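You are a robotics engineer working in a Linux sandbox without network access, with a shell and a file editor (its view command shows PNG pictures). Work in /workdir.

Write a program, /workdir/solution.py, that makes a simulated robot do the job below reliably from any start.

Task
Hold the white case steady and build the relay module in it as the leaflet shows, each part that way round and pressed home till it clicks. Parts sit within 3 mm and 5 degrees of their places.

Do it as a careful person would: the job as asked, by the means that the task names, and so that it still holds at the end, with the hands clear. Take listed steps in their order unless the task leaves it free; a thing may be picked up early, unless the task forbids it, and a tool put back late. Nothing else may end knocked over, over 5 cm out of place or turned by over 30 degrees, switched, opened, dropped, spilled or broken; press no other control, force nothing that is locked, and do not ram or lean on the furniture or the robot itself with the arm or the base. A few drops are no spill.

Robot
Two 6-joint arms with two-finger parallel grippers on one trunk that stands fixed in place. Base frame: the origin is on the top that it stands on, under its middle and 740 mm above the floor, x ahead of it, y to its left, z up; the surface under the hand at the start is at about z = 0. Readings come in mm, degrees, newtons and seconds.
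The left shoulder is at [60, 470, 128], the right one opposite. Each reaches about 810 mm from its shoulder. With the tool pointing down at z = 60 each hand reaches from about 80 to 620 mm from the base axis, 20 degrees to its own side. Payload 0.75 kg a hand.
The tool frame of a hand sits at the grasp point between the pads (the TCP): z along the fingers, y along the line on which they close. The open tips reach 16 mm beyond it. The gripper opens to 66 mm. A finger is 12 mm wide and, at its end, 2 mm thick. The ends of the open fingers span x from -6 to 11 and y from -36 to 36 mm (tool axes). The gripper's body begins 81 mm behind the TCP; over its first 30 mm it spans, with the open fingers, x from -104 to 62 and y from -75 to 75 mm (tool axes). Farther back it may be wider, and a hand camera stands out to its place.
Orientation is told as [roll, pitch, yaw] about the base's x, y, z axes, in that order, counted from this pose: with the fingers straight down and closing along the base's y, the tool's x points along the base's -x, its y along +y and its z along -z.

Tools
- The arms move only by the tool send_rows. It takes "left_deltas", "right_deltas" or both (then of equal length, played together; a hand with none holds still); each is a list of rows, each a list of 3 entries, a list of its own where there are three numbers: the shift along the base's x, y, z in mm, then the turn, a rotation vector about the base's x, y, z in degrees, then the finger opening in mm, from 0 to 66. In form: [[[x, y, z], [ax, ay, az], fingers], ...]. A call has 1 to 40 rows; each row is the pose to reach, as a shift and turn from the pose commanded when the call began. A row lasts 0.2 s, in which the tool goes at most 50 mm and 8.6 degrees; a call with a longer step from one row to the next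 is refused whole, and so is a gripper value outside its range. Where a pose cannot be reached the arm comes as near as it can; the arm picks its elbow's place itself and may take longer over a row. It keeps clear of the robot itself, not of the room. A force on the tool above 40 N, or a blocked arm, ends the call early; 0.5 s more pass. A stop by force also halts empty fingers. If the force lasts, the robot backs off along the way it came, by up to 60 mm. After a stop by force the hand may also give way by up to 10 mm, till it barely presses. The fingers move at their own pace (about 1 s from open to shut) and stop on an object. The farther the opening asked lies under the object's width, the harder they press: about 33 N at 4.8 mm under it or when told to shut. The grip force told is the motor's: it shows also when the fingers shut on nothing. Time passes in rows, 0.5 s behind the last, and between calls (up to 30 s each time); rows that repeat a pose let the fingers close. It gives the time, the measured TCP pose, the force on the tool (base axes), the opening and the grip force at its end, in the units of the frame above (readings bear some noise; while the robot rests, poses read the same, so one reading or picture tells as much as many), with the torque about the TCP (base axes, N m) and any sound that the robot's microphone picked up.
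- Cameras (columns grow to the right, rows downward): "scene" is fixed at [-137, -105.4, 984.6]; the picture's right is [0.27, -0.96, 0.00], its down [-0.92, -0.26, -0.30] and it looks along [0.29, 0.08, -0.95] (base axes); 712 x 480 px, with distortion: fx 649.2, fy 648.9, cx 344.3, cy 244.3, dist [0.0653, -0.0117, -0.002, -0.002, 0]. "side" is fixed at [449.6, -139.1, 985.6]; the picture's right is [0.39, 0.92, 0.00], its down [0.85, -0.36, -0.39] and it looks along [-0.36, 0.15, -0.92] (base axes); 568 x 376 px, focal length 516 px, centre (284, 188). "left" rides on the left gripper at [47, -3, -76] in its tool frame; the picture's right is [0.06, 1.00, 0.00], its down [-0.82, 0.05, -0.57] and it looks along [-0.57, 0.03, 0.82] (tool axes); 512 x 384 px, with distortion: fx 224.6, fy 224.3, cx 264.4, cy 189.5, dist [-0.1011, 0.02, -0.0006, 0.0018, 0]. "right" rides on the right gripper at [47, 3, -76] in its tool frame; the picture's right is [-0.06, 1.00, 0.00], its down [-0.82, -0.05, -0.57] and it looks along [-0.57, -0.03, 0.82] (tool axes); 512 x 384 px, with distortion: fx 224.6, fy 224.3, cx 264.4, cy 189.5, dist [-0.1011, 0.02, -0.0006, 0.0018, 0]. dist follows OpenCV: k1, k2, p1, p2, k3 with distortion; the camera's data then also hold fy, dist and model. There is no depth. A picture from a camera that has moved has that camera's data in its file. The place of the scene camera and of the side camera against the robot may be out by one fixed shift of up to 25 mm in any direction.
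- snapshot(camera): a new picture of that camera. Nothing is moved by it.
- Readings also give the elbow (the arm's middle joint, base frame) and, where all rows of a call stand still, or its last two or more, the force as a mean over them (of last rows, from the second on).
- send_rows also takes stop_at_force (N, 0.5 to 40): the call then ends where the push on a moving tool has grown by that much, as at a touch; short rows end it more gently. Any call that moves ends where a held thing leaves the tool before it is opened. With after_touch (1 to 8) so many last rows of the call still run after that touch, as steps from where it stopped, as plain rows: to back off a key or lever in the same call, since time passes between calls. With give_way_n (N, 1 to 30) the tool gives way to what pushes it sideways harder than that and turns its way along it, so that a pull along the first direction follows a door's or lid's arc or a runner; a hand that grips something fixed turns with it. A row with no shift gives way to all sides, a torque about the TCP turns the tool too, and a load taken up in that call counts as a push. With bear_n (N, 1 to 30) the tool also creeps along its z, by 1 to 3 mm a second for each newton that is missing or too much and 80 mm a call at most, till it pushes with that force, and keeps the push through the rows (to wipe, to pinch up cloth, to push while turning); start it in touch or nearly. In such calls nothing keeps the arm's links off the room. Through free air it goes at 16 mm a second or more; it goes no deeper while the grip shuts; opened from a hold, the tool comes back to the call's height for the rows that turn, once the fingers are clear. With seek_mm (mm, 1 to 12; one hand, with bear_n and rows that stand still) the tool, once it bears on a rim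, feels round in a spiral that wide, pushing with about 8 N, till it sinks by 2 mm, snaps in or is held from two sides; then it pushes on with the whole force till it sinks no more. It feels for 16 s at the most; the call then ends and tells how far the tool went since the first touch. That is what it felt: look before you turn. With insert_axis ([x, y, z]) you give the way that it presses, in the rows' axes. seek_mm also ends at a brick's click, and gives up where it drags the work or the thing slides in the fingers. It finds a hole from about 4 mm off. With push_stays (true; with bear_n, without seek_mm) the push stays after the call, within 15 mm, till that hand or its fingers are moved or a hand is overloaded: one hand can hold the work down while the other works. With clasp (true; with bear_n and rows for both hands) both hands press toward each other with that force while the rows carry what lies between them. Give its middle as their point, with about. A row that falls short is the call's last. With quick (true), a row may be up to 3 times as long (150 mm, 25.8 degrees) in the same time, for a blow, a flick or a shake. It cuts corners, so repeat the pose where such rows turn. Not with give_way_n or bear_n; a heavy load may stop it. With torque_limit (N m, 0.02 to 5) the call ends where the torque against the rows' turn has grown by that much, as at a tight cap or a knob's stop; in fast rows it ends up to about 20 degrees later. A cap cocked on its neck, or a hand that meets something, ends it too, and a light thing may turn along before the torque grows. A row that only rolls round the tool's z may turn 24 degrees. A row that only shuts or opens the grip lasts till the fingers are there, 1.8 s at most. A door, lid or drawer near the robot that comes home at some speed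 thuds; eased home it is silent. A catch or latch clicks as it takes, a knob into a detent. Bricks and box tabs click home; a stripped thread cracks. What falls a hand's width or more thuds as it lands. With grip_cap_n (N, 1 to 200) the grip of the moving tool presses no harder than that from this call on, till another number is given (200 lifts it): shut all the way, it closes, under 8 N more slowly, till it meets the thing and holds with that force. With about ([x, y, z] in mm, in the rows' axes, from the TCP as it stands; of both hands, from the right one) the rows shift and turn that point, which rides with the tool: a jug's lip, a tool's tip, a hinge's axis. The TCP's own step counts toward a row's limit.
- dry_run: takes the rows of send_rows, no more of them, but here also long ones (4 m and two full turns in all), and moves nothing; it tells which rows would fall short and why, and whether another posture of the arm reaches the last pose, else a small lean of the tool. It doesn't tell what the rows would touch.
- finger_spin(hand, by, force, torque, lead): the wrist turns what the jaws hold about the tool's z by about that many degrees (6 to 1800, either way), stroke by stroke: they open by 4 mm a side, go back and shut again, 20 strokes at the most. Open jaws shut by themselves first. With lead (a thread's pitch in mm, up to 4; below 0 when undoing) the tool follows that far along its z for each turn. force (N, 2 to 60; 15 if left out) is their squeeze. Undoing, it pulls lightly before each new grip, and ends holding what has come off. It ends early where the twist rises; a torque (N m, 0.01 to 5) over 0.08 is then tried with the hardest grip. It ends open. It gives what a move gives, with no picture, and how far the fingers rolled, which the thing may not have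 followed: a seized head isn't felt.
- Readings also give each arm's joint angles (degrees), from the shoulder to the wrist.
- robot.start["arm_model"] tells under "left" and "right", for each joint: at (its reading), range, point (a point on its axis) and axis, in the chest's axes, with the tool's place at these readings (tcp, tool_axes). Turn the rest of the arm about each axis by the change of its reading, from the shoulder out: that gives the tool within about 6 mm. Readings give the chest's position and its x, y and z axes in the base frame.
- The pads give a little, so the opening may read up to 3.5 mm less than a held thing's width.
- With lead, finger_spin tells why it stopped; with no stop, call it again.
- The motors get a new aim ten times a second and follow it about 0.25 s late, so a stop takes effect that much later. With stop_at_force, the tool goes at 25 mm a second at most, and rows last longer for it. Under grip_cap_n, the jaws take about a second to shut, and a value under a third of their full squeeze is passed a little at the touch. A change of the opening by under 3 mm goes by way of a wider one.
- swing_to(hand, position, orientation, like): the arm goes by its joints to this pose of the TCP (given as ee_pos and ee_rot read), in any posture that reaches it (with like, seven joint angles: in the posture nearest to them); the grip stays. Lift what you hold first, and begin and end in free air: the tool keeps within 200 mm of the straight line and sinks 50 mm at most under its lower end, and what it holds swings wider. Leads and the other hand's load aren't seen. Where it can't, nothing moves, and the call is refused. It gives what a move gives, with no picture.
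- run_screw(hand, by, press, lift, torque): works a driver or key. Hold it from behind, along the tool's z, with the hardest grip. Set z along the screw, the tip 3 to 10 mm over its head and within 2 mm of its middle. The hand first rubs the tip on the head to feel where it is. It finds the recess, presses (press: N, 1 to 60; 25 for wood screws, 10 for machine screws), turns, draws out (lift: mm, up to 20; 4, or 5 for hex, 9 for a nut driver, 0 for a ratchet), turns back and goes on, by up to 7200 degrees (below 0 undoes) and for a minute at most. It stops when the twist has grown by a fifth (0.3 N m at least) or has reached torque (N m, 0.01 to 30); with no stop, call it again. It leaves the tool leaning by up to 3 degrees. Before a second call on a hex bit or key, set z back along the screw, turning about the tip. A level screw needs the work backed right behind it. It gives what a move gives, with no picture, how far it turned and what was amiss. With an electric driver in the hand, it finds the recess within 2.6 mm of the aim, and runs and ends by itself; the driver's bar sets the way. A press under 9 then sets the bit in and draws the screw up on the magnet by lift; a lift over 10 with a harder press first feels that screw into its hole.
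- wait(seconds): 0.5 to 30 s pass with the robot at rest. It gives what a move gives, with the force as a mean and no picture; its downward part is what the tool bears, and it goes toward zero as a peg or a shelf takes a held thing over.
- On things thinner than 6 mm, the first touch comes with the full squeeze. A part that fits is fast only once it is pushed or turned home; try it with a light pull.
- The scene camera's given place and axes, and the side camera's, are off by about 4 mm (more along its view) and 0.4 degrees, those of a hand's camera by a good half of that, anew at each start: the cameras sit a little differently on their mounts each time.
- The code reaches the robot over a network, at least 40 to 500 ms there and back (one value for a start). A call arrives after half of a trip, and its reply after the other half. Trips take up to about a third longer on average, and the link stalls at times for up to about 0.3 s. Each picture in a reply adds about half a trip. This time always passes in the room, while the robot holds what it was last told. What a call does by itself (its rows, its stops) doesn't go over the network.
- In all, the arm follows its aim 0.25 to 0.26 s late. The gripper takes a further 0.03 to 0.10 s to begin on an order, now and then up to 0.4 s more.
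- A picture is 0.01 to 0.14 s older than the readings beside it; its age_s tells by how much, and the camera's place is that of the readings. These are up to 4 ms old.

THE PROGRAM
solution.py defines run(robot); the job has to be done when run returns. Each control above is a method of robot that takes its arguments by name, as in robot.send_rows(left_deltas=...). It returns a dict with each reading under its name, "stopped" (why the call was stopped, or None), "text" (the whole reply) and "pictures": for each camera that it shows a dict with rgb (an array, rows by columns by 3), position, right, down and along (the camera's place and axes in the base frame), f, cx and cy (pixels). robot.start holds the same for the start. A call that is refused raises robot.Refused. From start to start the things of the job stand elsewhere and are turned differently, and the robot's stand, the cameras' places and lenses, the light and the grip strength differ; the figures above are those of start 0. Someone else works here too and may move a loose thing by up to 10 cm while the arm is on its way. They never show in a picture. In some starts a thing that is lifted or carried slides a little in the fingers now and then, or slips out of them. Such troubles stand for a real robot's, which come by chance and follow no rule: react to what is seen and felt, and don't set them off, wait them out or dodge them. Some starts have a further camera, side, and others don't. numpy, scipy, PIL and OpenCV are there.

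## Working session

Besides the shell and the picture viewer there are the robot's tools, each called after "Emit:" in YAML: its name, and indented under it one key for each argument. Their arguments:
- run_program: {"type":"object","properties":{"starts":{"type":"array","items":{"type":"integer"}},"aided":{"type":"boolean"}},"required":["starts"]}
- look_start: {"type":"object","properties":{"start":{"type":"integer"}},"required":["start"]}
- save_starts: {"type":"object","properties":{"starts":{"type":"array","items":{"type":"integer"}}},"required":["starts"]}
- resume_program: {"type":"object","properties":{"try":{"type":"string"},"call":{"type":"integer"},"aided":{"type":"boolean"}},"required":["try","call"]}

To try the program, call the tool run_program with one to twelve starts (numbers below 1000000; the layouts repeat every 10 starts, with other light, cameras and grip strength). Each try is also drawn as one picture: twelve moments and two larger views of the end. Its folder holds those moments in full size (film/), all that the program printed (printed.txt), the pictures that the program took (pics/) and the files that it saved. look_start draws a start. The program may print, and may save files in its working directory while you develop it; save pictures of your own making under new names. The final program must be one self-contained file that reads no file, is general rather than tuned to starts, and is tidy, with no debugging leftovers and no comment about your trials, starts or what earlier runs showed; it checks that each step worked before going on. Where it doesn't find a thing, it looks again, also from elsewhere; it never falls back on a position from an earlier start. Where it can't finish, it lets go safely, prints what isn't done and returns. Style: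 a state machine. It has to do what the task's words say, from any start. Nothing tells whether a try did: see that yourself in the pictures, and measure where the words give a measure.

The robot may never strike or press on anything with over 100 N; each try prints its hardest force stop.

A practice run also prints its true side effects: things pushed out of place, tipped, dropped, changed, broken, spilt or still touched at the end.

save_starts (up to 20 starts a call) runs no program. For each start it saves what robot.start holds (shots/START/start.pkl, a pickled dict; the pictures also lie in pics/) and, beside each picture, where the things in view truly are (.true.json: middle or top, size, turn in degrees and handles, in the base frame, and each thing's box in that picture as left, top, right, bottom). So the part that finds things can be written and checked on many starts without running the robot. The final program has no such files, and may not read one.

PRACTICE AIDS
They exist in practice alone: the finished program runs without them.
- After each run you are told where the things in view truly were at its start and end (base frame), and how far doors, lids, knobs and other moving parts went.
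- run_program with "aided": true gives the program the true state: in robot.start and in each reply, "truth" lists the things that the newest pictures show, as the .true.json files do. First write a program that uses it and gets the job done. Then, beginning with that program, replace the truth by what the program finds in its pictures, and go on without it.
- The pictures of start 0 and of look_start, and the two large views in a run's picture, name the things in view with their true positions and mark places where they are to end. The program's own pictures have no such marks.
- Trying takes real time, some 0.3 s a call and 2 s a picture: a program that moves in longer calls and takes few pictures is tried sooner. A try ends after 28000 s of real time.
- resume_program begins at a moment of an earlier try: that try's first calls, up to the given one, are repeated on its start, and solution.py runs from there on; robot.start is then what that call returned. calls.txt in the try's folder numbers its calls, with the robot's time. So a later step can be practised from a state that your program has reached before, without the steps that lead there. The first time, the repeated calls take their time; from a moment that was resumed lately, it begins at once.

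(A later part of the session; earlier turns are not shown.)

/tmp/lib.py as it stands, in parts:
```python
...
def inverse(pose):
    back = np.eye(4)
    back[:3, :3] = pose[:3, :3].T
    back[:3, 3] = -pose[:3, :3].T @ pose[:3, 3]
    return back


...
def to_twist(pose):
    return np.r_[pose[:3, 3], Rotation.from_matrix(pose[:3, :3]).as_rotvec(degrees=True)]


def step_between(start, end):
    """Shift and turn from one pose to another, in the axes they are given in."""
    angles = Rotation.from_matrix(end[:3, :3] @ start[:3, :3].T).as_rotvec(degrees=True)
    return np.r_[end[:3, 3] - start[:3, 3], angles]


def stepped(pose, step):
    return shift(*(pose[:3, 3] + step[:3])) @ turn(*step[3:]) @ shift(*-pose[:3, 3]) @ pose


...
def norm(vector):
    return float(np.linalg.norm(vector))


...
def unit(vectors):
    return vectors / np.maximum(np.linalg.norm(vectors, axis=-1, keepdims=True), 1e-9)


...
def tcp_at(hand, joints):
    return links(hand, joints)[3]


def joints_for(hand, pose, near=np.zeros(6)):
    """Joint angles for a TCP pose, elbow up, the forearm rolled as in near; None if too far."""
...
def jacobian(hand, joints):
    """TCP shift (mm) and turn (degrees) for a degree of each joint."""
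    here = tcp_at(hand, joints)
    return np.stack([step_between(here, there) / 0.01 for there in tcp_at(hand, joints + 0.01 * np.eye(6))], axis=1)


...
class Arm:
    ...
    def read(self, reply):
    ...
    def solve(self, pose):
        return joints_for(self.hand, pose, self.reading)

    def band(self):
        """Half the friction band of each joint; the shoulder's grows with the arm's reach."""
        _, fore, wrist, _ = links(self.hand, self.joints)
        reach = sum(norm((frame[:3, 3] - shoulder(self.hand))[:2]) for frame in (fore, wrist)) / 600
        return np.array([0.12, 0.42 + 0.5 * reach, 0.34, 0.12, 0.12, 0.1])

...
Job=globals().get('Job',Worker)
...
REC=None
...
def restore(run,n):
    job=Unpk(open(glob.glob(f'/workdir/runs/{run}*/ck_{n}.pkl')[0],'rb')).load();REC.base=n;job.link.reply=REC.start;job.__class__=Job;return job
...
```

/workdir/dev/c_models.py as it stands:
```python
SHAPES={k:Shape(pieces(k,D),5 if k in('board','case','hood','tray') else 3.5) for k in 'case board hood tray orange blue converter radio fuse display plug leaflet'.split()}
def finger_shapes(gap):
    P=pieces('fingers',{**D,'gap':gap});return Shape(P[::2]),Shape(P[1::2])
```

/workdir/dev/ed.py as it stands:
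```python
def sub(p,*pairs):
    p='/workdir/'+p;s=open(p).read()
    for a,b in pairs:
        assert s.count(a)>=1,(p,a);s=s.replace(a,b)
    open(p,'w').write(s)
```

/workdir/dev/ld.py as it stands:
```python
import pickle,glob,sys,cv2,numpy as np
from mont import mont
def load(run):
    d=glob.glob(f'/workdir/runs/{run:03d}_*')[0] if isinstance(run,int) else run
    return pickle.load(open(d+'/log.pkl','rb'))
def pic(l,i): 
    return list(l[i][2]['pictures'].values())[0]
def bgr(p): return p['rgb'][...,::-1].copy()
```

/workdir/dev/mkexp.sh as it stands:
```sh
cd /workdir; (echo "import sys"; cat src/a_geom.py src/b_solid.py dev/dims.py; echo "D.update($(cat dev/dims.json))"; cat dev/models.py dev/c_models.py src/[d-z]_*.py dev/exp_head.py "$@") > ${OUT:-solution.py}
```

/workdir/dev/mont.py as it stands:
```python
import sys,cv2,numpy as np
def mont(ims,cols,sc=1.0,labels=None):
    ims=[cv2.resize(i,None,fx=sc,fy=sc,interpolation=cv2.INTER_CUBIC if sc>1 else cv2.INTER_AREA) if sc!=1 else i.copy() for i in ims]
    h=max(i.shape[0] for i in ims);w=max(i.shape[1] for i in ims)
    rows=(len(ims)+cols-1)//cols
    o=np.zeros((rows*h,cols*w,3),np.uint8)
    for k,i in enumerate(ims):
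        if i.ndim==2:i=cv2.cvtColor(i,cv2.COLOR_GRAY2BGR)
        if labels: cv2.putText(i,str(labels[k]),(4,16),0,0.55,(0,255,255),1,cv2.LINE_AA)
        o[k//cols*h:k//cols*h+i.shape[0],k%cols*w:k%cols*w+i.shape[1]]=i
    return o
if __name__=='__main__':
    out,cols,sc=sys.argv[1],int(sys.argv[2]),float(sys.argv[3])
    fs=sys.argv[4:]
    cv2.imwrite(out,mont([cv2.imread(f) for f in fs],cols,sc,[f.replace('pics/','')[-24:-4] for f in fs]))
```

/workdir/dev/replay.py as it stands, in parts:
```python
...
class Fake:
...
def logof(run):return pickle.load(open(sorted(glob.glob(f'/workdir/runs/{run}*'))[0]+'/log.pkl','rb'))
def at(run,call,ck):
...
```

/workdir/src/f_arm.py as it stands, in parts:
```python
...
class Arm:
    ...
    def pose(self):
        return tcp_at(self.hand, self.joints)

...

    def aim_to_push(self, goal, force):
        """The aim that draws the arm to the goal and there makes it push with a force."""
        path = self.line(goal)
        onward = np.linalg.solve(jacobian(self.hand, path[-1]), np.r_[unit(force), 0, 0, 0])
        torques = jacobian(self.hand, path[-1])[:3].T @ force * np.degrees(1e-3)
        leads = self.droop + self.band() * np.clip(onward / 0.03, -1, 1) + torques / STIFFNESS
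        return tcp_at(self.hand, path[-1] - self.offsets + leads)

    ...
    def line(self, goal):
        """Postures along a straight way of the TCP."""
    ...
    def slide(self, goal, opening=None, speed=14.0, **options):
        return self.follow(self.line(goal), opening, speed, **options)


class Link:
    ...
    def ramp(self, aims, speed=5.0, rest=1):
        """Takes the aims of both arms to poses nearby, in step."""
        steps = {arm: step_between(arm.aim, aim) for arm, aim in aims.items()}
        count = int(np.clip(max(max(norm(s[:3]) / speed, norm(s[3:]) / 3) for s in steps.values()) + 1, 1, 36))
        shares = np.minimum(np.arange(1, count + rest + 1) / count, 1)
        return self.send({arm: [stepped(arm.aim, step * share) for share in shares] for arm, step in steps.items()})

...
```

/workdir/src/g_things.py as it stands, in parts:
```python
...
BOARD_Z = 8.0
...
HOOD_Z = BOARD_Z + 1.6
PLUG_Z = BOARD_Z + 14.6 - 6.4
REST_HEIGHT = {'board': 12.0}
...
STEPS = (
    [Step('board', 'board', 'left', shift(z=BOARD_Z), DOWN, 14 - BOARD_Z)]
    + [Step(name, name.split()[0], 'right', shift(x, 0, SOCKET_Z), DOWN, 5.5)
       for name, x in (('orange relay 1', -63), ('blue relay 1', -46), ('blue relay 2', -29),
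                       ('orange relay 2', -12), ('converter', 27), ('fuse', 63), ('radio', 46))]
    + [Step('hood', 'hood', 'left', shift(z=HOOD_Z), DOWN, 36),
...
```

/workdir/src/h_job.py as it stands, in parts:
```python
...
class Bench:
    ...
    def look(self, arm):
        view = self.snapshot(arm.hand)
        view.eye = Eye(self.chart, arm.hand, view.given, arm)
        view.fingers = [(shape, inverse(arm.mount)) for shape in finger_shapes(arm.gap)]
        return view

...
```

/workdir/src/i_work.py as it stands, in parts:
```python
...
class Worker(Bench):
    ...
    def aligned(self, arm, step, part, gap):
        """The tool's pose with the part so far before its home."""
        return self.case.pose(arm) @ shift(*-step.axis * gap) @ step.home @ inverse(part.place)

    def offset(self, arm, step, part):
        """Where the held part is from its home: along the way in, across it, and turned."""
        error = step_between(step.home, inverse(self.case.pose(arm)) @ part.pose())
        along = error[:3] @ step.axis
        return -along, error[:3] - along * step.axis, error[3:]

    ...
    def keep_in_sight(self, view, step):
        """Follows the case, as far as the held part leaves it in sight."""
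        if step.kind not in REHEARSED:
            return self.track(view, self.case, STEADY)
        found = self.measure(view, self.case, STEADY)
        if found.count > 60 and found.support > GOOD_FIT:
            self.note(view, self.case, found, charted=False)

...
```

Emit:
resume_program:
  try: "022_start16"
  call: 431
  aided: true

```text
start 16: the program ran to its end; ended at 684 s after 30 calls; force stops 0; side effects: rm case is still touched; rm plug1 is still touched; picture: runs/025_start16/film.png
truly, at the start (base frame, mm): white module case middle [187.0, 30.0, 7.0], turned -67.0 degrees; green relay board middle [-15.0, 231.0, 28.0], turned -110.0 degrees; orange relay middle [266.0, -163.0, 21.0], turned -88.0 degrees; blue relay middle [269.0, -259.0, 21.0], turned -88.0 degrees; blue relay middle [267.0, -211.0, 21.0], turned -88.0 degrees; orange relay middle [270.0, -307.0, 21.0], turned -88.0 degrees; silver converter module middle [207.0, -205.0, 20.0], turned -88.0 degrees; red radio module middle [206.0, -161.0, 22.0], turned -88.0 degrees; yellow fuse middle [208.0, -243.0, 19.0], turned -88.0 degrees; grey module hood middle [196.0, 259.0, 24.0], turned -121.0 degrees; black display middle [210.0, -303.0, 15.0], turned -88.0 degrees; green terminal plug middle [89.0, -126.0, 7.0], turned -95.0 degrees; green terminal plug middle [42.0, -226.0, 7.0], turned -57.0 degrees; green terminal plug middle [7.0, -300.0, 7.0], turned 81.0 degrees; green terminal plug middle [-43.0, -245.0, 7.0], turned 82.0 degrees; leaflet middle [445.0, -12.0, 133.0], turned -97.0 degrees
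truly, at the end (base frame, mm): white module case middle [185.0, 27.0, 7.0], turned -66.0 degrees; green relay board middle [185.0, 27.0, 24.0], turned -67.0 degrees; grey module hood middle [185.0, 27.0, 34.0], turned -67.0 degrees; black display middle [199.0, -6.0, 61.0], turned -67.0 degrees; green terminal plug middle [89.0, -126.0, 7.0], turned -95.0 degrees; green terminal plug middle [127.0, 41.0, 22.0], turned -67.0 degrees; green terminal plug middle [7.0, -300.0, 7.0], turned 81.0 degrees; green terminal plug middle [-43.0, -245.0, 7.0], turned 82.0 degrees; leaflet middle [445.0, -12.0, 133.0], turned -97.0 degrees; plate rest middle [-15.0, 231.0, 6.0], turned -110.0 degrees; parts holder middle [234.0, -243.0, 6.0], turned -87.0 degrees
  0.1  0.  -0.5 -0.   0. ] tilt 0.5 z -0.6
CK 442 (11) braced 13s
   see 14 plug 1 sup 0.71 n 98 [-0. -0. -0. -0. -0.  0.] tilt 2.3 z 1.8
   see 14 case sup 0.64 n 144 [-0.5 -1.  -1.1  0.1  0.1  0.4] tilt 0.7 z -1.7
  offset 17.7 [  5.2   0.  -13.1] [-0.6 -1.5 -0.2]
   see 18 plug 1 sup 0.65 n 98 [-0. -0. -0. -0. -0.  0.] tilt 0.6 z 16.0
   see 18 case sup 0.82 n 182 [ 0.1 -0.2  0.2  0.2  0.3  0.5] tilt 0.4 z -1.5
  offset 9.8 [-1.8  0.   1.1] [-0.2 -0.  -0.3]
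   see 22 plug 1 sup 0.69 n 98 [-0. -0.  0.  0. -0.  0.] tilt 0.5 z 14.9
   see 22 case sup 0.83 n 173 [-0.2  0.1  0.3  0.1  0.1  0.1] tilt 0.3 z -1.2
  offset 11.1 [-0.2  0.  -0.3] [-0.2  0.  -0.5]
CK 453 (22) lined 31s
   truth lined [('case', 185.0, 28.0, 7.0, -67.0, 0), ('hood', 185.0, 28.0, 34.0, -67.0, 0), ('plug', 89.0, -126.0, 7.0, -95.0, 90), ('plug', 117.0, 40.0, 23.0, -68.0, 91), ('plug', 7.0, -300.0, 7.0, 81.0, 90), ('plug', -43.0, -245.0, 7.0, 82.0, 90)]
8.012375975875685 [ 1.1  0.  -1.3] [-0.5 -0.5  0.2]
   see 25 case sup 0.82 n 202 [-0.1 -0.  -0.1  0.1  0.1  0.1] tilt 0.2 z -1.3
   truth 1 [('case', 185.0, 29.0, 7.0, -67.0, 0), ('hood', 185.0, 29.0, 34.0, -67.0, 0), ('plug', 89.0, -126.0, 7.0, -95.0, 90), ('plug', 122.0, 40.0, 22.0, -67.0, 90), ('plug', 7.0, -300.0, 7.0, 81.0, 90), ('plug', -43.0, -245.0, 7.0, 82.0, 90)]
push 1 7.143657609221165 [ 1.   0.  -1.3] [-0.8 -0.8  0.3] case [-0.2 -0.  -0.1  0.1  0.1  0.1] holder [ 0.1 -0.2 -0.1 -0.1 -0.1  0.2] [ -7.1 -16.5  -1.3] [ 7.5 -1.  -3. ]
   see 27 case sup 0.82 n 205 [ 0.3 -0.1  0.1  0.  -0.   0.3] tilt 0.2 z -1.3
   truth 2 [('case', 185.0, 28.0, 7.0, -67.0, 0), ('hood', 185.0, 28.0, 34.0, -67.0, 0), ('plug', 89.0, -126.0, 7.0, -95.0, 90), ('plug', 123.0, 41.0, 22.0, -67.0, 91), ('plug', 7.0, -300.0, 7.0, 81.0, 90), ('plug', -43.0, -245.0, 7.0, 82.0, 90)]
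push 2 4.978090667504958 [ 0.4  0.  -1.5] [-0.5 -0.9 -0. ] case [ 0.2 -0.1 -0.   0.1  0.1  0.4] holder [-0.1 -1.2  0.5 -0.3  0.   0.4] [-9.8 -9.7 -0.5] [13.1 -1.4 -2.4]
  ! 28 ['heard: snap']
   see 29 case sup 0.83 n 223 [ 1.1 -0.7 -0.1 -0.  -0.1  0.5] tilt 0.2 z -1.4
   truth 3 [('case', 185.0, 27.0, 7.0, -66.0, 0), ('hood', 185.0, 27.0, 34.0, -67.0, 0), ('plug', 89.0, -126.0, 7.0, -95.0, 90), ('plug', 127.0, 41.0, 22.0, -67.0, 91), ('plug', 7.0, -300.0, 7.0, 81.0, 90), ('plug', -43.0, -245.0, 7.0, 82.0, 90)]
push 3 0.940778578484327 [ 0.4  0.  -1.3] [ 0.1 -1.  -0.4] case [ 1.2 -0.7 -0.1  0.1  0.   0.9] holder [-0.8 -2.4  1.1 -0.5  0.1  0.6] [-11.5  -6.9   0.4] [13.6  1.  -2.9]
```

```bash
cd /workdir/dev; OUT=/tmp/lib.py sh mkexp.sh; cat > leads.py <<'E'
exec(open('replay.py').read())
def table(run,ck,a,b,hand='right'):
    s,l=logof(run)
    global REC
    if ck:job,_=at(run,0,ck)
    else:job=Job(Fake(s))
    arm=job.arms[hand];aim=arm.aim;np.set_printoptions(precision=2,suppress=True,linewidth=200,floatmode='fixed',sign='+');print('droop',arm.droop)
    for i,(n,k,r) in enumerate(l[:b]):
        q0,p0=arm.reading.copy(),arm.read_pose
        if 'left_ee_pos' in r:arm.read(r)
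        if n=='swing_to' and k['hand']==hand:aim=tcp_at(hand,np.delete(k['like'],2))
        elif n=='send_rows' and hand+'_deltas' in k:
            x=k[hand+'_deltas'][-1];aim=stepped(aim,np.r_[x[0],x[1]])
            if 'is now the measured' in r['text']:aim=arm.read_pose
        elif norm(arm.reading-q0)<.05:continue
        if i>=a-1:
            qa=arm.solve(aim)
            print(i+1,n[:4],len(k.get(hand+'_deltas',[])),'moved',arm.reading-q0,'lead',qa-arm.reading,'dp',step_between(p0,arm.read_pose)[:3].round(1),arm.force.round(0))
    print(arm.reading,arm.band())
table(sys.argv[1],(sys.argv[2],int(sys.argv[3])) if sys.argv[2]!='-' else None,int(sys.argv[4]),int(sys.argv[5]),*sys.argv[6:])
E
python leads.py 025 022 431 1 30; python leads.py 025 022 431 1 30 left
```

```text
droop [+1.28 +0.18 +0.95 -1.88 -1.82 +2.46]
1 send 0 moved [-0.04 -0.04 -0.03 +0.06 -0.02 +0.03] lead [+1.45 -0.41 +0.64 -2.06 -1.68 +2.54] dp [+0.00 +0.30 +0.30] [-0.00 -1.00 -6.00]
2 send 0 moved [+0.04 -0.12 -0.34 -0.21 +0.37 +0.06] lead [+1.41 -0.28 +0.98 -1.84 -2.05 +2.48] dp [+0.40 +1.00 +2.00] [+0.00 +0.00 -3.00]
3 send 0 moved [+0.02 +0.03 -0.12 -0.00 +0.09 +0.02] lead [+1.39 -0.31 +1.10 -1.84 -2.14 +2.46] dp [-0.10 +0.40 +0.40] [+1.00 +1.00 -2.00]
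4 swin 0 moved [-0.02 +0.03 -0.05 +0.06 -0.07 -0.05] lead [+1.41 -0.34 +1.15 -1.90 -2.08 +2.51] dp [-0.10 +0.50 +0.10] [+0.00 +0.00 -3.00]
5 send 0 moved [+0.08 -0.12 -0.05 -0.05 +0.03 +0.10] lead [+1.33 -0.22 +1.19 -1.85 -2.10 +2.40] dp [-0.20 +0.30 +0.70] [+0.00 +1.00 -3.00]
7 send 0 moved [+0.03 -0.08 +0.03 -0.05 -0.09 -0.04] lead [+1.30 -0.14 +1.17 -1.80 -2.02 +2.44] dp [+0.00 +0.20 +0.20] [+0.00 +0.00 -2.00]
10 send 0 moved [-0.00 -0.01 -0.04 -0.00 +0.05 -0.00] lead [+1.31 -0.15 +1.24 -1.80 -2.08 +2.45] dp [+0.00 +0.10 +0.20] [+1.00 +0.00 -2.00]
11 send 0 moved [-0.05 +0.06 -0.08 -0.00 +0.02 -0.05] lead [+1.36 -0.21 +1.32 -1.80 -2.11 +2.50] dp [+0.20 +0.40 +0.10] [-1.00 +1.00 -1.00]
12 send 14 moved [ -7.92 +47.50 -68.19  -1.68 +21.70  +5.50] lead [+0.40 -0.53 +2.32 -1.48 -2.04 +0.59] dp [ +61.10 +263.20   +6.00] [+0.00 +4.00 +3.00]
13 send 6 moved [-1.24 +3.21 +4.96 +0.18 -6.42 -2.53] lead [+0.28 +0.28 +1.10 -1.25 -1.36 +0.69] dp [ +9.70  -7.20 -53.60] [+0.00 +3.00 +3.00]
15 send 6 moved [-0.44 -0.24 -1.55 +0.15 +0.76 -0.59] lead [+0.33 -2.12 +0.35 -1.40 -1.27 +0.66] dp [+4.00 +5.40 +9.70] [-0.00 -1.00 -5.00]
16 send 2 moved [-0.05 -0.04 -0.65 +0.04 +0.38 -0.06] lead [+0.46 -2.33 +0.80 -1.44 -1.65 +0.72] dp [+0.50 +2.00 +3.60] [-1.00 -1.00 -5.00]
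17 send 2 moved [+0.02 -0.26 +0.30 -0.01 -0.49 -0.27] lead [+0.58 -2.34 +1.75 -1.44 -1.93 +0.99] dp [-0.10 +0.60 +0.80] [ +1.00 +14.00  -1.00]
19 send 2 moved [-0.01 -0.49 +1.04 -0.00 -0.55 -0.01] lead [+0.61 -2.33 +1.78 -1.43 -2.08 +1.00] dp [-0.20 -2.60 -0.80] [ +2.00 +14.00  -0.00]
20 send 3 moved [+0.03 -0.03 +0.11 -0.14 -0.71 +0.08] lead [+0.61 -0.26 +0.89 -1.29 -1.38 +0.92] dp [+0.40 +1.90 -0.30] [+0.00 +4.00 +1.00]
21 send 2 moved [-0.02 +0.04 -0.07 +0.24 +0.47 +0.01] lead [+0.67 -0.77 +0.87 -1.53 -1.06 +0.91] dp [-0.80 -1.30 +0.00] [+1.00 -1.00 -1.00]
23 send 7 moved [-0.36 +0.68 -1.01 -0.03 +1.00 -1.06] lead [+0.09 -0.21 +0.53 -1.72 -1.50 +0.82] dp [+3.40 +0.20 -1.00] [ -4.00 -15.00  -3.00]
24 send 4 moved [-0.12 +0.24 -0.41 +0.13 +0.35 -0.36] lead [-0.38 -0.45 +0.90 -2.64 -2.01 +1.18] dp [+0.70 +0.40 -0.10] [ -7.00 -16.00  -1.00]
26 send 4 moved [-0.01 +0.14 -0.24 -0.42 -0.00 +0.11] lead [-0.97 -0.60 +1.10 -3.13 -2.16 +1.07] dp [+1.60 +0.80 -0.10] [-10.00 -10.00  -1.00]
28 send 4 moved [-0.11 -0.02 +0.03 -0.65 -0.12 -0.01] lead [-1.45 -0.59 +1.03 -3.39 -2.19 +1.08] dp [+3.20 -0.10 +0.00] [-12.00  -7.00  +0.00]
[+82.94 +38.16 +69.29  -1.30 +74.27 +62.22] [+0.12 +1.05 +0.34 +0.12 +0.12 +0.10]
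droop [-0.09 +2.35 -0.84 +1.04 -1.30 +0.06]
1 send 1 moved [-0.03 -0.00 +0.03 +0.13 +0.47 -0.15] lead [-0.29 +2.69 -1.04 -0.06 -1.43 +0.53] dp [-0.30 +1.10 -1.50] [+0.00 +1.00 +0.00]
2 send 6 moved [ -0.15 -12.00  -2.10 +21.44 +12.06 -22.89] lead [+0.06 +1.07 -1.15 +0.10 -1.34 +0.74] dp [ +4.40  +4.30 +45.00] [-1.00 -1.00 -7.00]
3 send 4 moved [ -1.00  -6.09  -5.82 +46.28  +5.86 -45.32] lead [-0.05 +0.96 -0.56 -5.06 -0.47 +5.78] dp [ +5.00  -4.20 +34.50] [-2.00 +2.00 -3.00]
4 swin 0 moved [ -8.37  +7.41 -10.49 -22.62 +21.86 +45.92] lead [-0.09 -0.04 -0.84 -1.01 +0.22 +1.33] dp [ -6.00 -58.30 +13.40] [-4.00 +6.00 +0.00]
5 send 23 moved [ -26.92  +27.20  -31.97  -41.31  +59.00 +105.51] lead [-0.27 -0.06 -0.25 +0.29 +0.27 -0.25] dp [+112.70  +51.20  -76.20] [-0.00 -1.00 +4.00]
7 send 5 moved [+3.30 +1.53 +2.94 +7.26 -6.85 -7.97] lead [+0.32 -0.19 -0.01 +0.52 -0.13 -0.05] dp [-24.70 -26.20 -17.40] [+1.00 -0.00 +3.00]
9 send 1 moved [+0.09 +0.08 +0.09 +0.24 -0.00 -0.13] lead [+0.23 -0.27 -0.10 +0.28 -0.13 +0.09] dp [-1.30 -0.30 -0.60] [+1.00 -1.00 +3.00]
10 send 5 moved [+0.11 +1.76 +0.14 +1.20 -1.41 -1.45] lead [+0.12 -0.35 +0.28 +0.60 -0.40 -0.37] dp [ -0.50  -2.50 -12.50] [+1.00 -1.00 +3.00]
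11 send 8 moved [+0.64 -0.05 +0.39 +0.33 -0.61 -0.08] lead [+0.26 -2.47 +0.52 +0.60 -0.50 -0.13] dp [-4.40 -1.90 -1.20] [+8.00 -6.00 -4.00]
12 send 0 moved [+0.08 -0.07 +0.03 -0.13 -0.00 +0.07] lead [+0.18 -2.40 +0.50 +0.73 -0.50 -0.20] dp [-0.40 +0.10 +0.20] [+6.00 -5.00 -3.00]
13 send 0 moved [+0.00 -0.09 +0.12 +0.06 -0.11 -0.05] lead [+0.18 -2.31 +0.38 +0.67 -0.39 -0.15] dp [-0.10 +0.10 +0.20] [+6.00 -5.00 -3.00]
16 send 0 moved [+0.00 -0.04 +0.03 -0.01 +0.01 +0.01] lead [+0.17 -2.23 +0.34 +0.68 -0.42 -0.19] dp [-0.10 +0.10 +0.20] [+5.00 -5.00 -3.00]
19 send 0 moved [+0.03 -0.04 -0.02 +0.01 -0.01 -0.03] lead [+0.11 -2.18 +0.37 +0.67 -0.41 -0.19] dp [-0.10 -0.30 +0.40] [+5.00 -4.00 -3.00]
23 send 0 moved [+0.01 -0.06 +0.12 +0.10 -0.18 +0.01] lead [+0.10 -2.07 +0.25 +0.58 -0.25 -0.24] dp [+0.00 -0.10 +0.00] [+7.00 -5.00 -2.00]
24 send 4 moved [-0.00 -0.02 +0.06 +0.07 -0.12 -0.06] lead [+0.87 -2.08 +0.13 +1.04 +0.07 -0.11] dp [+0.10 -0.10 -0.10] [+7.00 -1.00 -3.00]
26 send 4 moved [+0.02 -0.01 -0.03 +0.28 -0.02 -0.02] lead [+1.40 -2.06 +0.18 +1.38 +0.26 -0.09] dp [-0.20 -0.90 +0.60] [+13.00  -1.00  -2.00]
28 send 4 moved [+0.10 -0.06 +0.03 +0.33 -0.12 +0.10] lead [+1.85 -2.00 +0.17 +1.67 +0.55 -0.19] dp [-0.70 -1.20 +0.70] [+14.00  +1.00  -3.00]
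[ +52.49  +24.29 +105.03  +40.41  +56.66  +63.04] [+0.12 +0.91 +0.34 +0.12 +0.12 +0.10]
```

```bash
cd /workdir/dev; python leads.py 022 021 356 1 83 | cut -c1-190 | awk '$3>3 || NR==1'; python - <<'E'
from ld import *
s,l=load(25)
print(l[3][2]['text'][-900:]);print(l[3][2]['t']-l[2][2]['t'])
E
```

```text
droop [-0.19 -0.41 +1.84 +5.43 -1.47 -6.07]
15 send 6 moved [ +0.11  -6.30  -2.43  -8.29  +4.78 +10.99] lead [-0.30 -1.56 +1.65 +4.57 -1.59 -5.14] dp [ -1.30  +1.00 +49.50] [-1.00 -1.00 -7.00]
16 send 16 moved [ -8.62 -32.74  -5.26 -50.22 +48.20 +94.15] lead [+0.39 -2.37 +2.07 -0.84 -2.59 +0.54] dp [  +2.40 -224.30 +159.20] [+1.00 -0.00 -6.00]
25 send 25 moved [  +7.36   +1.02  +25.77  -10.46  -25.56 +146.07] lead [-0.41 +1.72 +1.12 +0.07 -1.58 -0.03] dp [ -14.80  -24.30 -134.50] [+1.00 +1.00 +4.00]
27 send 6 moved [ -0.88  +6.25  +5.97  -0.54 -10.28  -0.40] lead [-0.53 +2.24 +0.73 -0.29 -1.24 +0.02] dp [ -2.10  -7.70 -50.90] [+0.00 +2.00 +3.00]
30 send 5 moved [+0.29 +1.47 +1.36 -0.45 -3.31 +0.33] lead [-0.30 +2.36 +0.80 -0.31 -1.74 -0.04] dp [ -0.40  +0.50 -11.40] [+0.00 +1.00 +4.00]
34 send 5 moved [-0.05 -1.36 -1.32 +0.52 +2.96 -0.02] lead [-0.17 +0.72 -0.10 -0.35 -1.08 -0.02] dp [ +0.10  +1.00 +10.60] [+0.00 -1.00 -7.00]
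35 send 5 moved [+0.05 -5.03 -4.18 +0.35 +9.13 -1.01] lead [-0.27 +0.42 +0.13 -0.17 -0.97 -0.04] dp [ +1.20  +0.60 +38.10] [-0.00 -0.00 -7.00]
37 send 13 moved [+22.39 +47.20 -71.99  +2.17 +24.78  +0.86] lead [+0.14 +0.63 -0.91 +0.14 +0.91 +0.10] dp [  +0.00 +308.10  +44.90] [ -4.00 -13.00  -4.00]
39 send 5 moved [+0.74 +1.77 +2.76 -0.47 -2.51 +1.09] lead [+0.15 +0.59 +0.36 -0.02 +0.07 +0.32] dp [ -5.40  -1.80 -29.10] [+1.00 +2.00 +2.00]
44 send 6 moved [+0.06 +0.05 +1.81 -0.37 -2.21 +0.25] lead [+0.01 +0.59 +0.44 +0.21 -0.04 +0.28] dp [+0.50 -0.80 -9.70] [+2.00 +4.00 +2.00]
49 send 7 moved [+0.00 -1.64 -6.58 +0.07 +8.21 -0.40] lead [+0.02 -1.90 +0.23 +0.07 +0.02 -0.08] dp [ +0.00  +0.60 +48.40] [-0.00 -2.00 -4.00]
51 send 21 moved [ -29.62  -51.70  +44.20   +5.35   +2.51 -142.14] lead [+0.46 -2.44 +3.08 -1.03 -2.67 +0.29] dp [ +28.70 -286.20 +113.30] [+5.00 +6.00 +3.00]
54 send 12 moved [+51.28  +8.08  +8.49  -1.71  -7.16  -3.96] lead [+1.14 -0.67 +2.60 -0.85 -3.00 +0.85] dp [-195.30  +70.40  -78.50] [+0.00 +2.00 +4.00]
56 send 6 moved [-10.95 +19.51 -22.34  +1.59  +2.90  +8.71] lead [+0.47 -0.62 +1.60 -0.98 -2.84 +1.19] dp [ +49.90 +105.60   -0.90] [+1.00 -9.00 -4.00]
58 send 9 moved [+19.96 -31.85 +32.29  -0.32  -1.78  +1.08] lead [+1.49 -1.88 +2.74 -0.81 -2.94 +1.38] dp [ -76.90 -169.40   +3.80] [-1.00 +8.00 +4.00]
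62 send 20 moved [-22.00 +58.81 -60.90  -0.25  -8.22 +54.80] lead [+0.75 -0.42 +2.27 -1.45 -2.15 +1.08] dp [+104.60 +331.10  -76.30] [-0.00 +3.00 +3.00]
64 send 5 moved [-0.46 +2.10 +3.09 -0.05 -4.21 -0.33] lead [+0.45 -0.09 +1.66 -1.62 -1.64 +1.00] dp [ +4.00  -2.60 -34.50] [+0.00 +3.00 +3.00]
66 send 19 moved [+10.56 -51.93 +64.51  -0.60 -13.62  -1.09] lead [+1.16 +1.05 +1.42 -1.55 -1.99 +1.99] dp [ -72.00 -267.70  +38.30] [-1.00 +1.00 +5.00]
68 send 6 moved [ -1.27  +7.20  +4.36  +2.32 -10.43  -1.82] lead [+1.05 +1.48 +1.26 -1.34 -2.22 +1.99] dp [ -1.30  +0.10 -49.20] [-0.00 +2.00 +3.00]
71 send 4 moved [+0.16 +2.36 +1.16 -0.01 -4.02 -0.20] lead [+1.44 +1.30 +1.37 -1.99 -2.57 +2.72] dp [ -0.50  +1.70 -14.60] [-0.00 +2.00 +5.00]
73 send 7 moved [+0.28 -1.66 -0.98 -0.25 +2.89 +0.50] lead [+1.04 -0.33 +0.73 -1.83 -2.30 +2.39] dp [ -0.70  -0.30 +10.80] [-1.00 -1.00 -6.00]
74 send 5 moved [-0.24 -5.32 -3.44 -0.17 +8.40 +0.20] lead [+1.40 -0.45 +0.61 -2.00 -1.70 +2.56] dp [ +1.10  +1.00 +37.00] [-0.00 -1.00 -6.00]
76 send 14 moved [ -7.83 +46.73 -68.09  -1.74 +21.78  +5.70] lead [+0.34 -0.02 +1.52 -1.61 -1.71 +0.46] dp [ +60.20 +264.50  +10.70] [+1.00 +4.00 +3.00]
77 send 6 moved [-1.58 +3.90 +3.16 -0.08 -5.75 -3.00] lead [+0.51 +0.12 +1.30 -1.27 -1.38 +0.91] dp [+14.10  -1.80 -50.80] [-1.00 +4.00 +4.00]
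79 send 6 moved [-0.16 -0.28 -0.81 +0.18 +0.06 -0.21] lead [+0.49 -2.46 +0.79 -1.45 -1.43 +1.12] dp [+1.30 +4.30 +6.40] [-1.00 -2.00 -5.00]
81 send 4 moved [+0.01 -0.03 +0.44 +0.00 -0.18 +0.02] lead [+0.74 -0.07 +1.36 -1.40 -1.33 +1.18] dp [-0.30 -1.50 -1.90] [+0.00 +4.00 +3.00]
[+83.49 +37.41 +70.27  -0.60 +73.48 +63.76] [+0.12 +1.04 +0.34 +0.12 +0.12 +0.10]
t: 651.0
left_ee_pos: [146.4, 57.7, 124.1]
left_ee_rot: [-40.6, -33.6, -26.5]
left_contact_force: [-3.7, 5.9, 0.5]
left_wrist_torque: [-0.02, -0.15, 0.17]
left_opening: 65.6
left_finger_force: 0.1
left_joint angles: [75.0, -5.7, 0.0, 133.1, 72.0, 7.1, -32.9]
left_elbow: [67.9, 441.9, 432.0]
right_ee_pos: [43.8, -226.4, 72.1]
right_ee_rot: [-0.1, 1.0, 31.2]
right_contact_force: [0.0, 0.5, -3.2]
right_wrist_torque: [0.02, 0.05, 0.03]
right_opening: 20.9
right_finger_force: 28.7
right_joint angles: [93.1, -12.5, 0.0, 135.1, 1.0, 57.9, 61.3]
right_elbow: [60.1, -477.2, 434.0]
chest position: [0.2, 0.2, 128.1]
chest axes: [[1.0, 0.0, 0.0], [0.0, 1.0, 0.0], [0.0, 0.0, 1.0]]
1.3999999999999773
```

```bash
cd /workdir/dev; cat > aimfit.py <<'E'
exec(open('replay.py').read())
from scipy.optimize import least_squares
np.set_printoptions(precision=2,suppress=True,linewidth=200,floatmode='fixed',sign='+')
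def data(run,hand,b):
    s,l=logof(run);job=Job(Fake(s));arm=job.arms[hand];aim=aim0=arm.read_pose;out=[]
    for i,(n,k,r) in enumerate(l[:b]):
        q0=arm.reading.copy()
        if 'left_ee_pos' in r:arm.read(r)
        if 'is now the measured' in r['text'] and hand+'_deltas' in k:print('reset at',i+1);break
        if n=='send_rows' and hand+'_deltas' in k:
            x=k[hand+'_deltas'][-1];aim=stepped(aim,np.r_[x[0],x[1]])
            if len(k[hand+'_deltas'])>4 and abs(arm.gap-28)>0 and norm(arm.reading-q0)>8:out.append((i+1,step_between(aim0,aim),arm.reading.copy(),arm.reading-q0))
    return aim0,out
for run,hand,b in(('022','right',83),('020','right',200),('019','right',200)):
    a0,D=data(run,hand,b)
    def res(x,full=False):
        A=stepped(a0,x[6:12]);R=[]
        for i,st,q,mv in D:
            lead=joints_for(hand,stepped(A,st),q)-q-x[:6]
            R.append(lead)
        R=np.array(R)
        if full:return R
        return np.r_[((R-[0,x[12],x[13],0,x[14],0])/[.15,1,.5,.2,.3,.15]).ravel(),x[:6]/3*W,x[12:]/.5]
    for W in(1000,1):
        x=least_squares(res,np.zeros(15)).x;print(run,len(D),'off',x[:6],'init',x[6:12],x[12:],'rms',res(x,True).std(axis=0))
job,_=at('022',0,('022',431));print(job.chart.errors[:12])
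E
python aimfit.py
```

```text
022 17 off [+0.00 -0.00 -0.00 +0.00 +0.00 -0.00] init [ +1.24  +3.26 +12.99  +1.45  -0.69  +0.37] [-0.60 -0.37 +0.21] rms [+0.16 +0.81 +0.60 +0.16 +0.36 +0.24]
022 17 off [+0.08 -0.75 -0.41 +0.01 +0.26 -0.00] init [ +0.83  +3.31 +13.28  +1.46  -0.73  +0.42] [-0.02 -0.01 +0.01] rms [+0.16 +0.81 +0.60 +0.16 +0.36 +0.25]
reset at 43
020 5 off [-0.00 +0.00 +0.00 +0.00 +0.00 +0.00] init [ +0.02  +0.64 +21.31  +4.57  -1.48  -0.19] [+0.09 +0.22 +0.30] rms [+0.10 +0.58 +0.42 +0.11 +0.16 +0.13]
020 5 off [-0.18 +0.03 -0.38 +0.13 +0.94 +0.00] init [ +1.26  +1.62 +25.07  +4.41  -1.51  -0.42] [+0.00 -0.01 +0.03] rms [+0.10 +0.54 +0.40 +0.11 +0.15 +0.12]
reset at 4Traceback (most recent call last):
  File "/workdir/dev/aimfit.py", line 25, in <module>
    x=least_squares(res,np.zeros(15)).x;print(run,len(D),'off',x[:6],'init',x[6:12],x[12:],'rms',res(x,True).std(axis=0))
      ~~~~~~~~~~~~~^^^^^^^^^^^^^^^^^^
    return func(*args, **kwargs)
    vector_fun = VectorFunction(
        fun_wrapped,
    ...<6 lines>...
        workers=workers
    )
    self._update_fun()
    ~~~~~~~~~~~~~~~~^^
    self.f = self.fun_wrapped(xp_copy(self.x))
             ~~~~~~~~~~~~~~~~^^^^^^^^^^^^^^^^^
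    return np.atleast_1d(self.fun(x))
                         ~~~~~~~~^^^
    return self.f(x, *self.args, **self.kwargs)
           ~~~~~~^^^^^^^^^^^^^^^^^^^^^^^^^^^^^^
  File "/workdir/dev/aimfit.py", line 23, in res
    return np.r_[((R-[0,x[12],x[13],0,x[14],0])/[.15,1,.5,.2,.3,.15]).ravel(),x[:6]/3*W,x[12:]/.5]
                   ~^~~~~~~~~~~~~~~~~~~~~~~~~~
ValueError: operands could not be broadcast together with shapes (0,) (6,) 
```

```bash
cd /workdir/dev; cat > /tmp/p1.py <<'E'
from ed import sub
sub('src/f_arm.py',('''    def aim_to_push(self, goal, force):
        """The aim that draws the arm to the goal and there makes it push with a force."""
        path = self.line(goal)
        onward = np.linalg.solve(jacobian(self.hand, path[-1]), np.r_[unit(force), 0, 0, 0])
        torques = jacobian(self.hand, path[-1])[:3].T @ force * np.degrees(1e-3)
''','''    def aim_to_push(self, goal, force, lever=np.zeros(3)):
        """The aim that draws the arm to the goal and there makes it push with a force, at a lever from the TCP."""
        path = self.line(goal)
        onward = np.linalg.solve(jacobian(self.hand, path[-1]), np.r_[unit(force), 0, 0, 0])
        torques = jacobian(self.hand, path[-1]).T @ np.r_[np.degrees(force), np.cross(lever, force)] / 1000
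'''))
sub('src/g_things.py',("PLUG_Z = BOARD_Z + 14.6 - 6.4","PLUG_Z = BOARD_Z + 7.5"))
E
python - < /tmp/p1.py
cat > e4.py <<'E'
def tr(tag):
    T=REC.log[-1][2].get('truth') or []
    T=T['things'] if isinstance(T,dict) else T
    print('   truth',tag,[(t['name'].split()[-1],*t['centre'],t['yaw']) for t in T if t['name'].split()[-1] in('case','plug','hood') and t['centre'][1]>-60])
def main(r):
    global VERBOSE
    VERBOSE=0
    job=restore('022',438);step=STEPS[10];arm=job.arms['right'];part=job.load(arm);h=job.holder
    C0=job.case.pose(arm);p0=h.pose
    axis=C0[:3,:3]@step.axis;c=job.link.clicks;goal=job.aligned(arm,step,part,3)
    arm.slide(goal,speed=3,free=False);print(*job.offset(arm,step,part))
    for f in (1,2,3,4,5,6,7,8):
        job.link.ramp({arm:arm.aim_to_push(goal,f*axis),h:h.aim_to_push(p0,-f*axis,goal[:3,3]-p0[:3,3])},rest=2)
        job.keep_in_sight(job.look(arm),step);tr(f)
        print('push',f,*job.offset(arm,step,part),'case',to_twist(inverse(C0)@job.case.pose(arm)),'holder',step_between(p0,h.pose),h.gap)
        if job.link.clicks>c or norm(step_between(goal,arm.pose)[:3])>10:break
E
sh mkexp.sh dev/e3.py dev/e4.py
```

```text
(no output)
```

Emit:
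resume_program:
  try: "022_start16"
  call: 438
  aided: true

```text
start 16: the program ran to its end; ended at 663 s after 9 calls; force stops 0; side effects: rm case is still touched; rm plug1 is still touched; picture: runs/026_start16/film.png
truly, at the start (base frame, mm): white module case middle [187.0, 30.0, 7.0], turned -67.0 degrees; green relay board middle [-15.0, 231.0, 28.0], turned -110.0 degrees; orange relay middle [266.0, -163.0, 21.0], turned -88.0 degrees; blue relay middle [269.0, -259.0, 21.0], turned -88.0 degrees; blue relay middle [267.0, -211.0, 21.0], turned -88.0 degrees; orange relay middle [270.0, -307.0, 21.0], turned -88.0 degrees; silver converter module middle [207.0, -205.0, 20.0], turned -88.0 degrees; red radio module middle [206.0, -161.0, 22.0], turned -88.0 degrees; yellow fuse middle [208.0, -243.0, 19.0], turned -88.0 degrees; grey module hood middle [196.0, 259.0, 24.0], turned -121.0 degrees; black display middle [210.0, -303.0, 15.0], turned -88.0 degrees; green terminal plug middle [89.0, -126.0, 7.0], turned -95.0 degrees; green terminal plug middle [42.0, -226.0, 7.0], turned -57.0 degrees; green terminal plug middle [7.0, -300.0, 7.0], turned 81.0 degrees; green terminal plug middle [-43.0, -245.0, 7.0], turned 82.0 degrees; leaflet middle [445.0, -12.0, 133.0], turned -97.0 degrees
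truly, at the end (base frame, mm): white module case middle [192.0, 31.0, 7.0], turned -63.0 degrees; green relay board middle [192.0, 31.0, 24.0], turned -63.0 degrees; grey module hood middle [192.0, 31.0, 34.0], turned -63.0 degrees; black display middle [209.0, -1.0, 61.0], turned -63.0 degrees; green terminal plug middle [89.0, -126.0, 7.0], turned -95.0 degrees; green terminal plug middle [132.0, 42.0, 22.0], turned -68.0 degrees; green terminal plug middle [7.0, -300.0, 7.0], turned 81.0 degrees; green terminal plug middle [-43.0, -245.0, 7.0], turned 82.0 degrees; plate rest middle [-15.0, 231.0, 6.0], turned -110.0 degrees; parts holder middle [234.0, -243.0, 6.0], turned -87.0 degrees; leaflet middle [445.0, -12.0, 133.0], turned -97.0 degrees
7.3483379940065845 [-1.   0.  -0.8] [-0.  -0.1  0.1]
   truth 1 [('case', 187.0, 29.0, 7.0, -68.0), ('hood', 187.0, 29.0, 34.0, -68.0), ('plug', 123.0, 43.0, 22.0, -68.0)]
push 1 7.278720827910476 [-0.9  0.  -1. ] [-0.3 -0.4  0.1] case [0.1 0.9 0.  0.1 0.1 0.3] holder [ 0.5 -0.   0.1 -0.   0.   0.2] 23.6
   truth 2 [('case', 187.0, 29.0, 7.0, -68.0), ('hood', 187.0, 29.0, 34.0, -68.0), ('plug', 123.0, 43.0, 22.0, -68.0)]
push 2 7.117738411402954 [-0.7  0.  -0.9] [-0.4 -0.7  0.2] case [ 0.5  0.9 -0.2  0.1  0.2  0.3] holder [ 0.5 -0.4 -0.  -0.1 -0.   0. ] 23.6
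   truth 3 [('case', 188.0, 29.0, 7.0, -68.0), ('hood', 188.0, 29.0, 34.0, -68.0), ('plug', 124.0, 42.0, 22.0, -68.0)]
push 3 6.750136870339631 [-0.4  0.  -0.7] [-0.4 -0.9  0.1] case [ 0.2  1.3 -0.3  0.2  0.2  0.5] holder [ 0.7 -0.5 -0.1 -0.  -0.1  0.1] 23.6
  ! 8 ['heard: snap']
   truth 4 [('case', 192.0, 31.0, 7.0, -63.0), ('hood', 192.0, 31.0, 34.0, -63.0), ('plug', 132.0, 42.0, 22.0, -68.0)]
push 4 0.23067117645827295 [ 0.3  0.  -2. ] [ 0.7 -0.7 -1.3] case [ 2.   2.9  1.  -0.  -0.3  1.9] holder [-1.7 -2.  -0.2  0.2 -0.6 -1.4] 24.8
```

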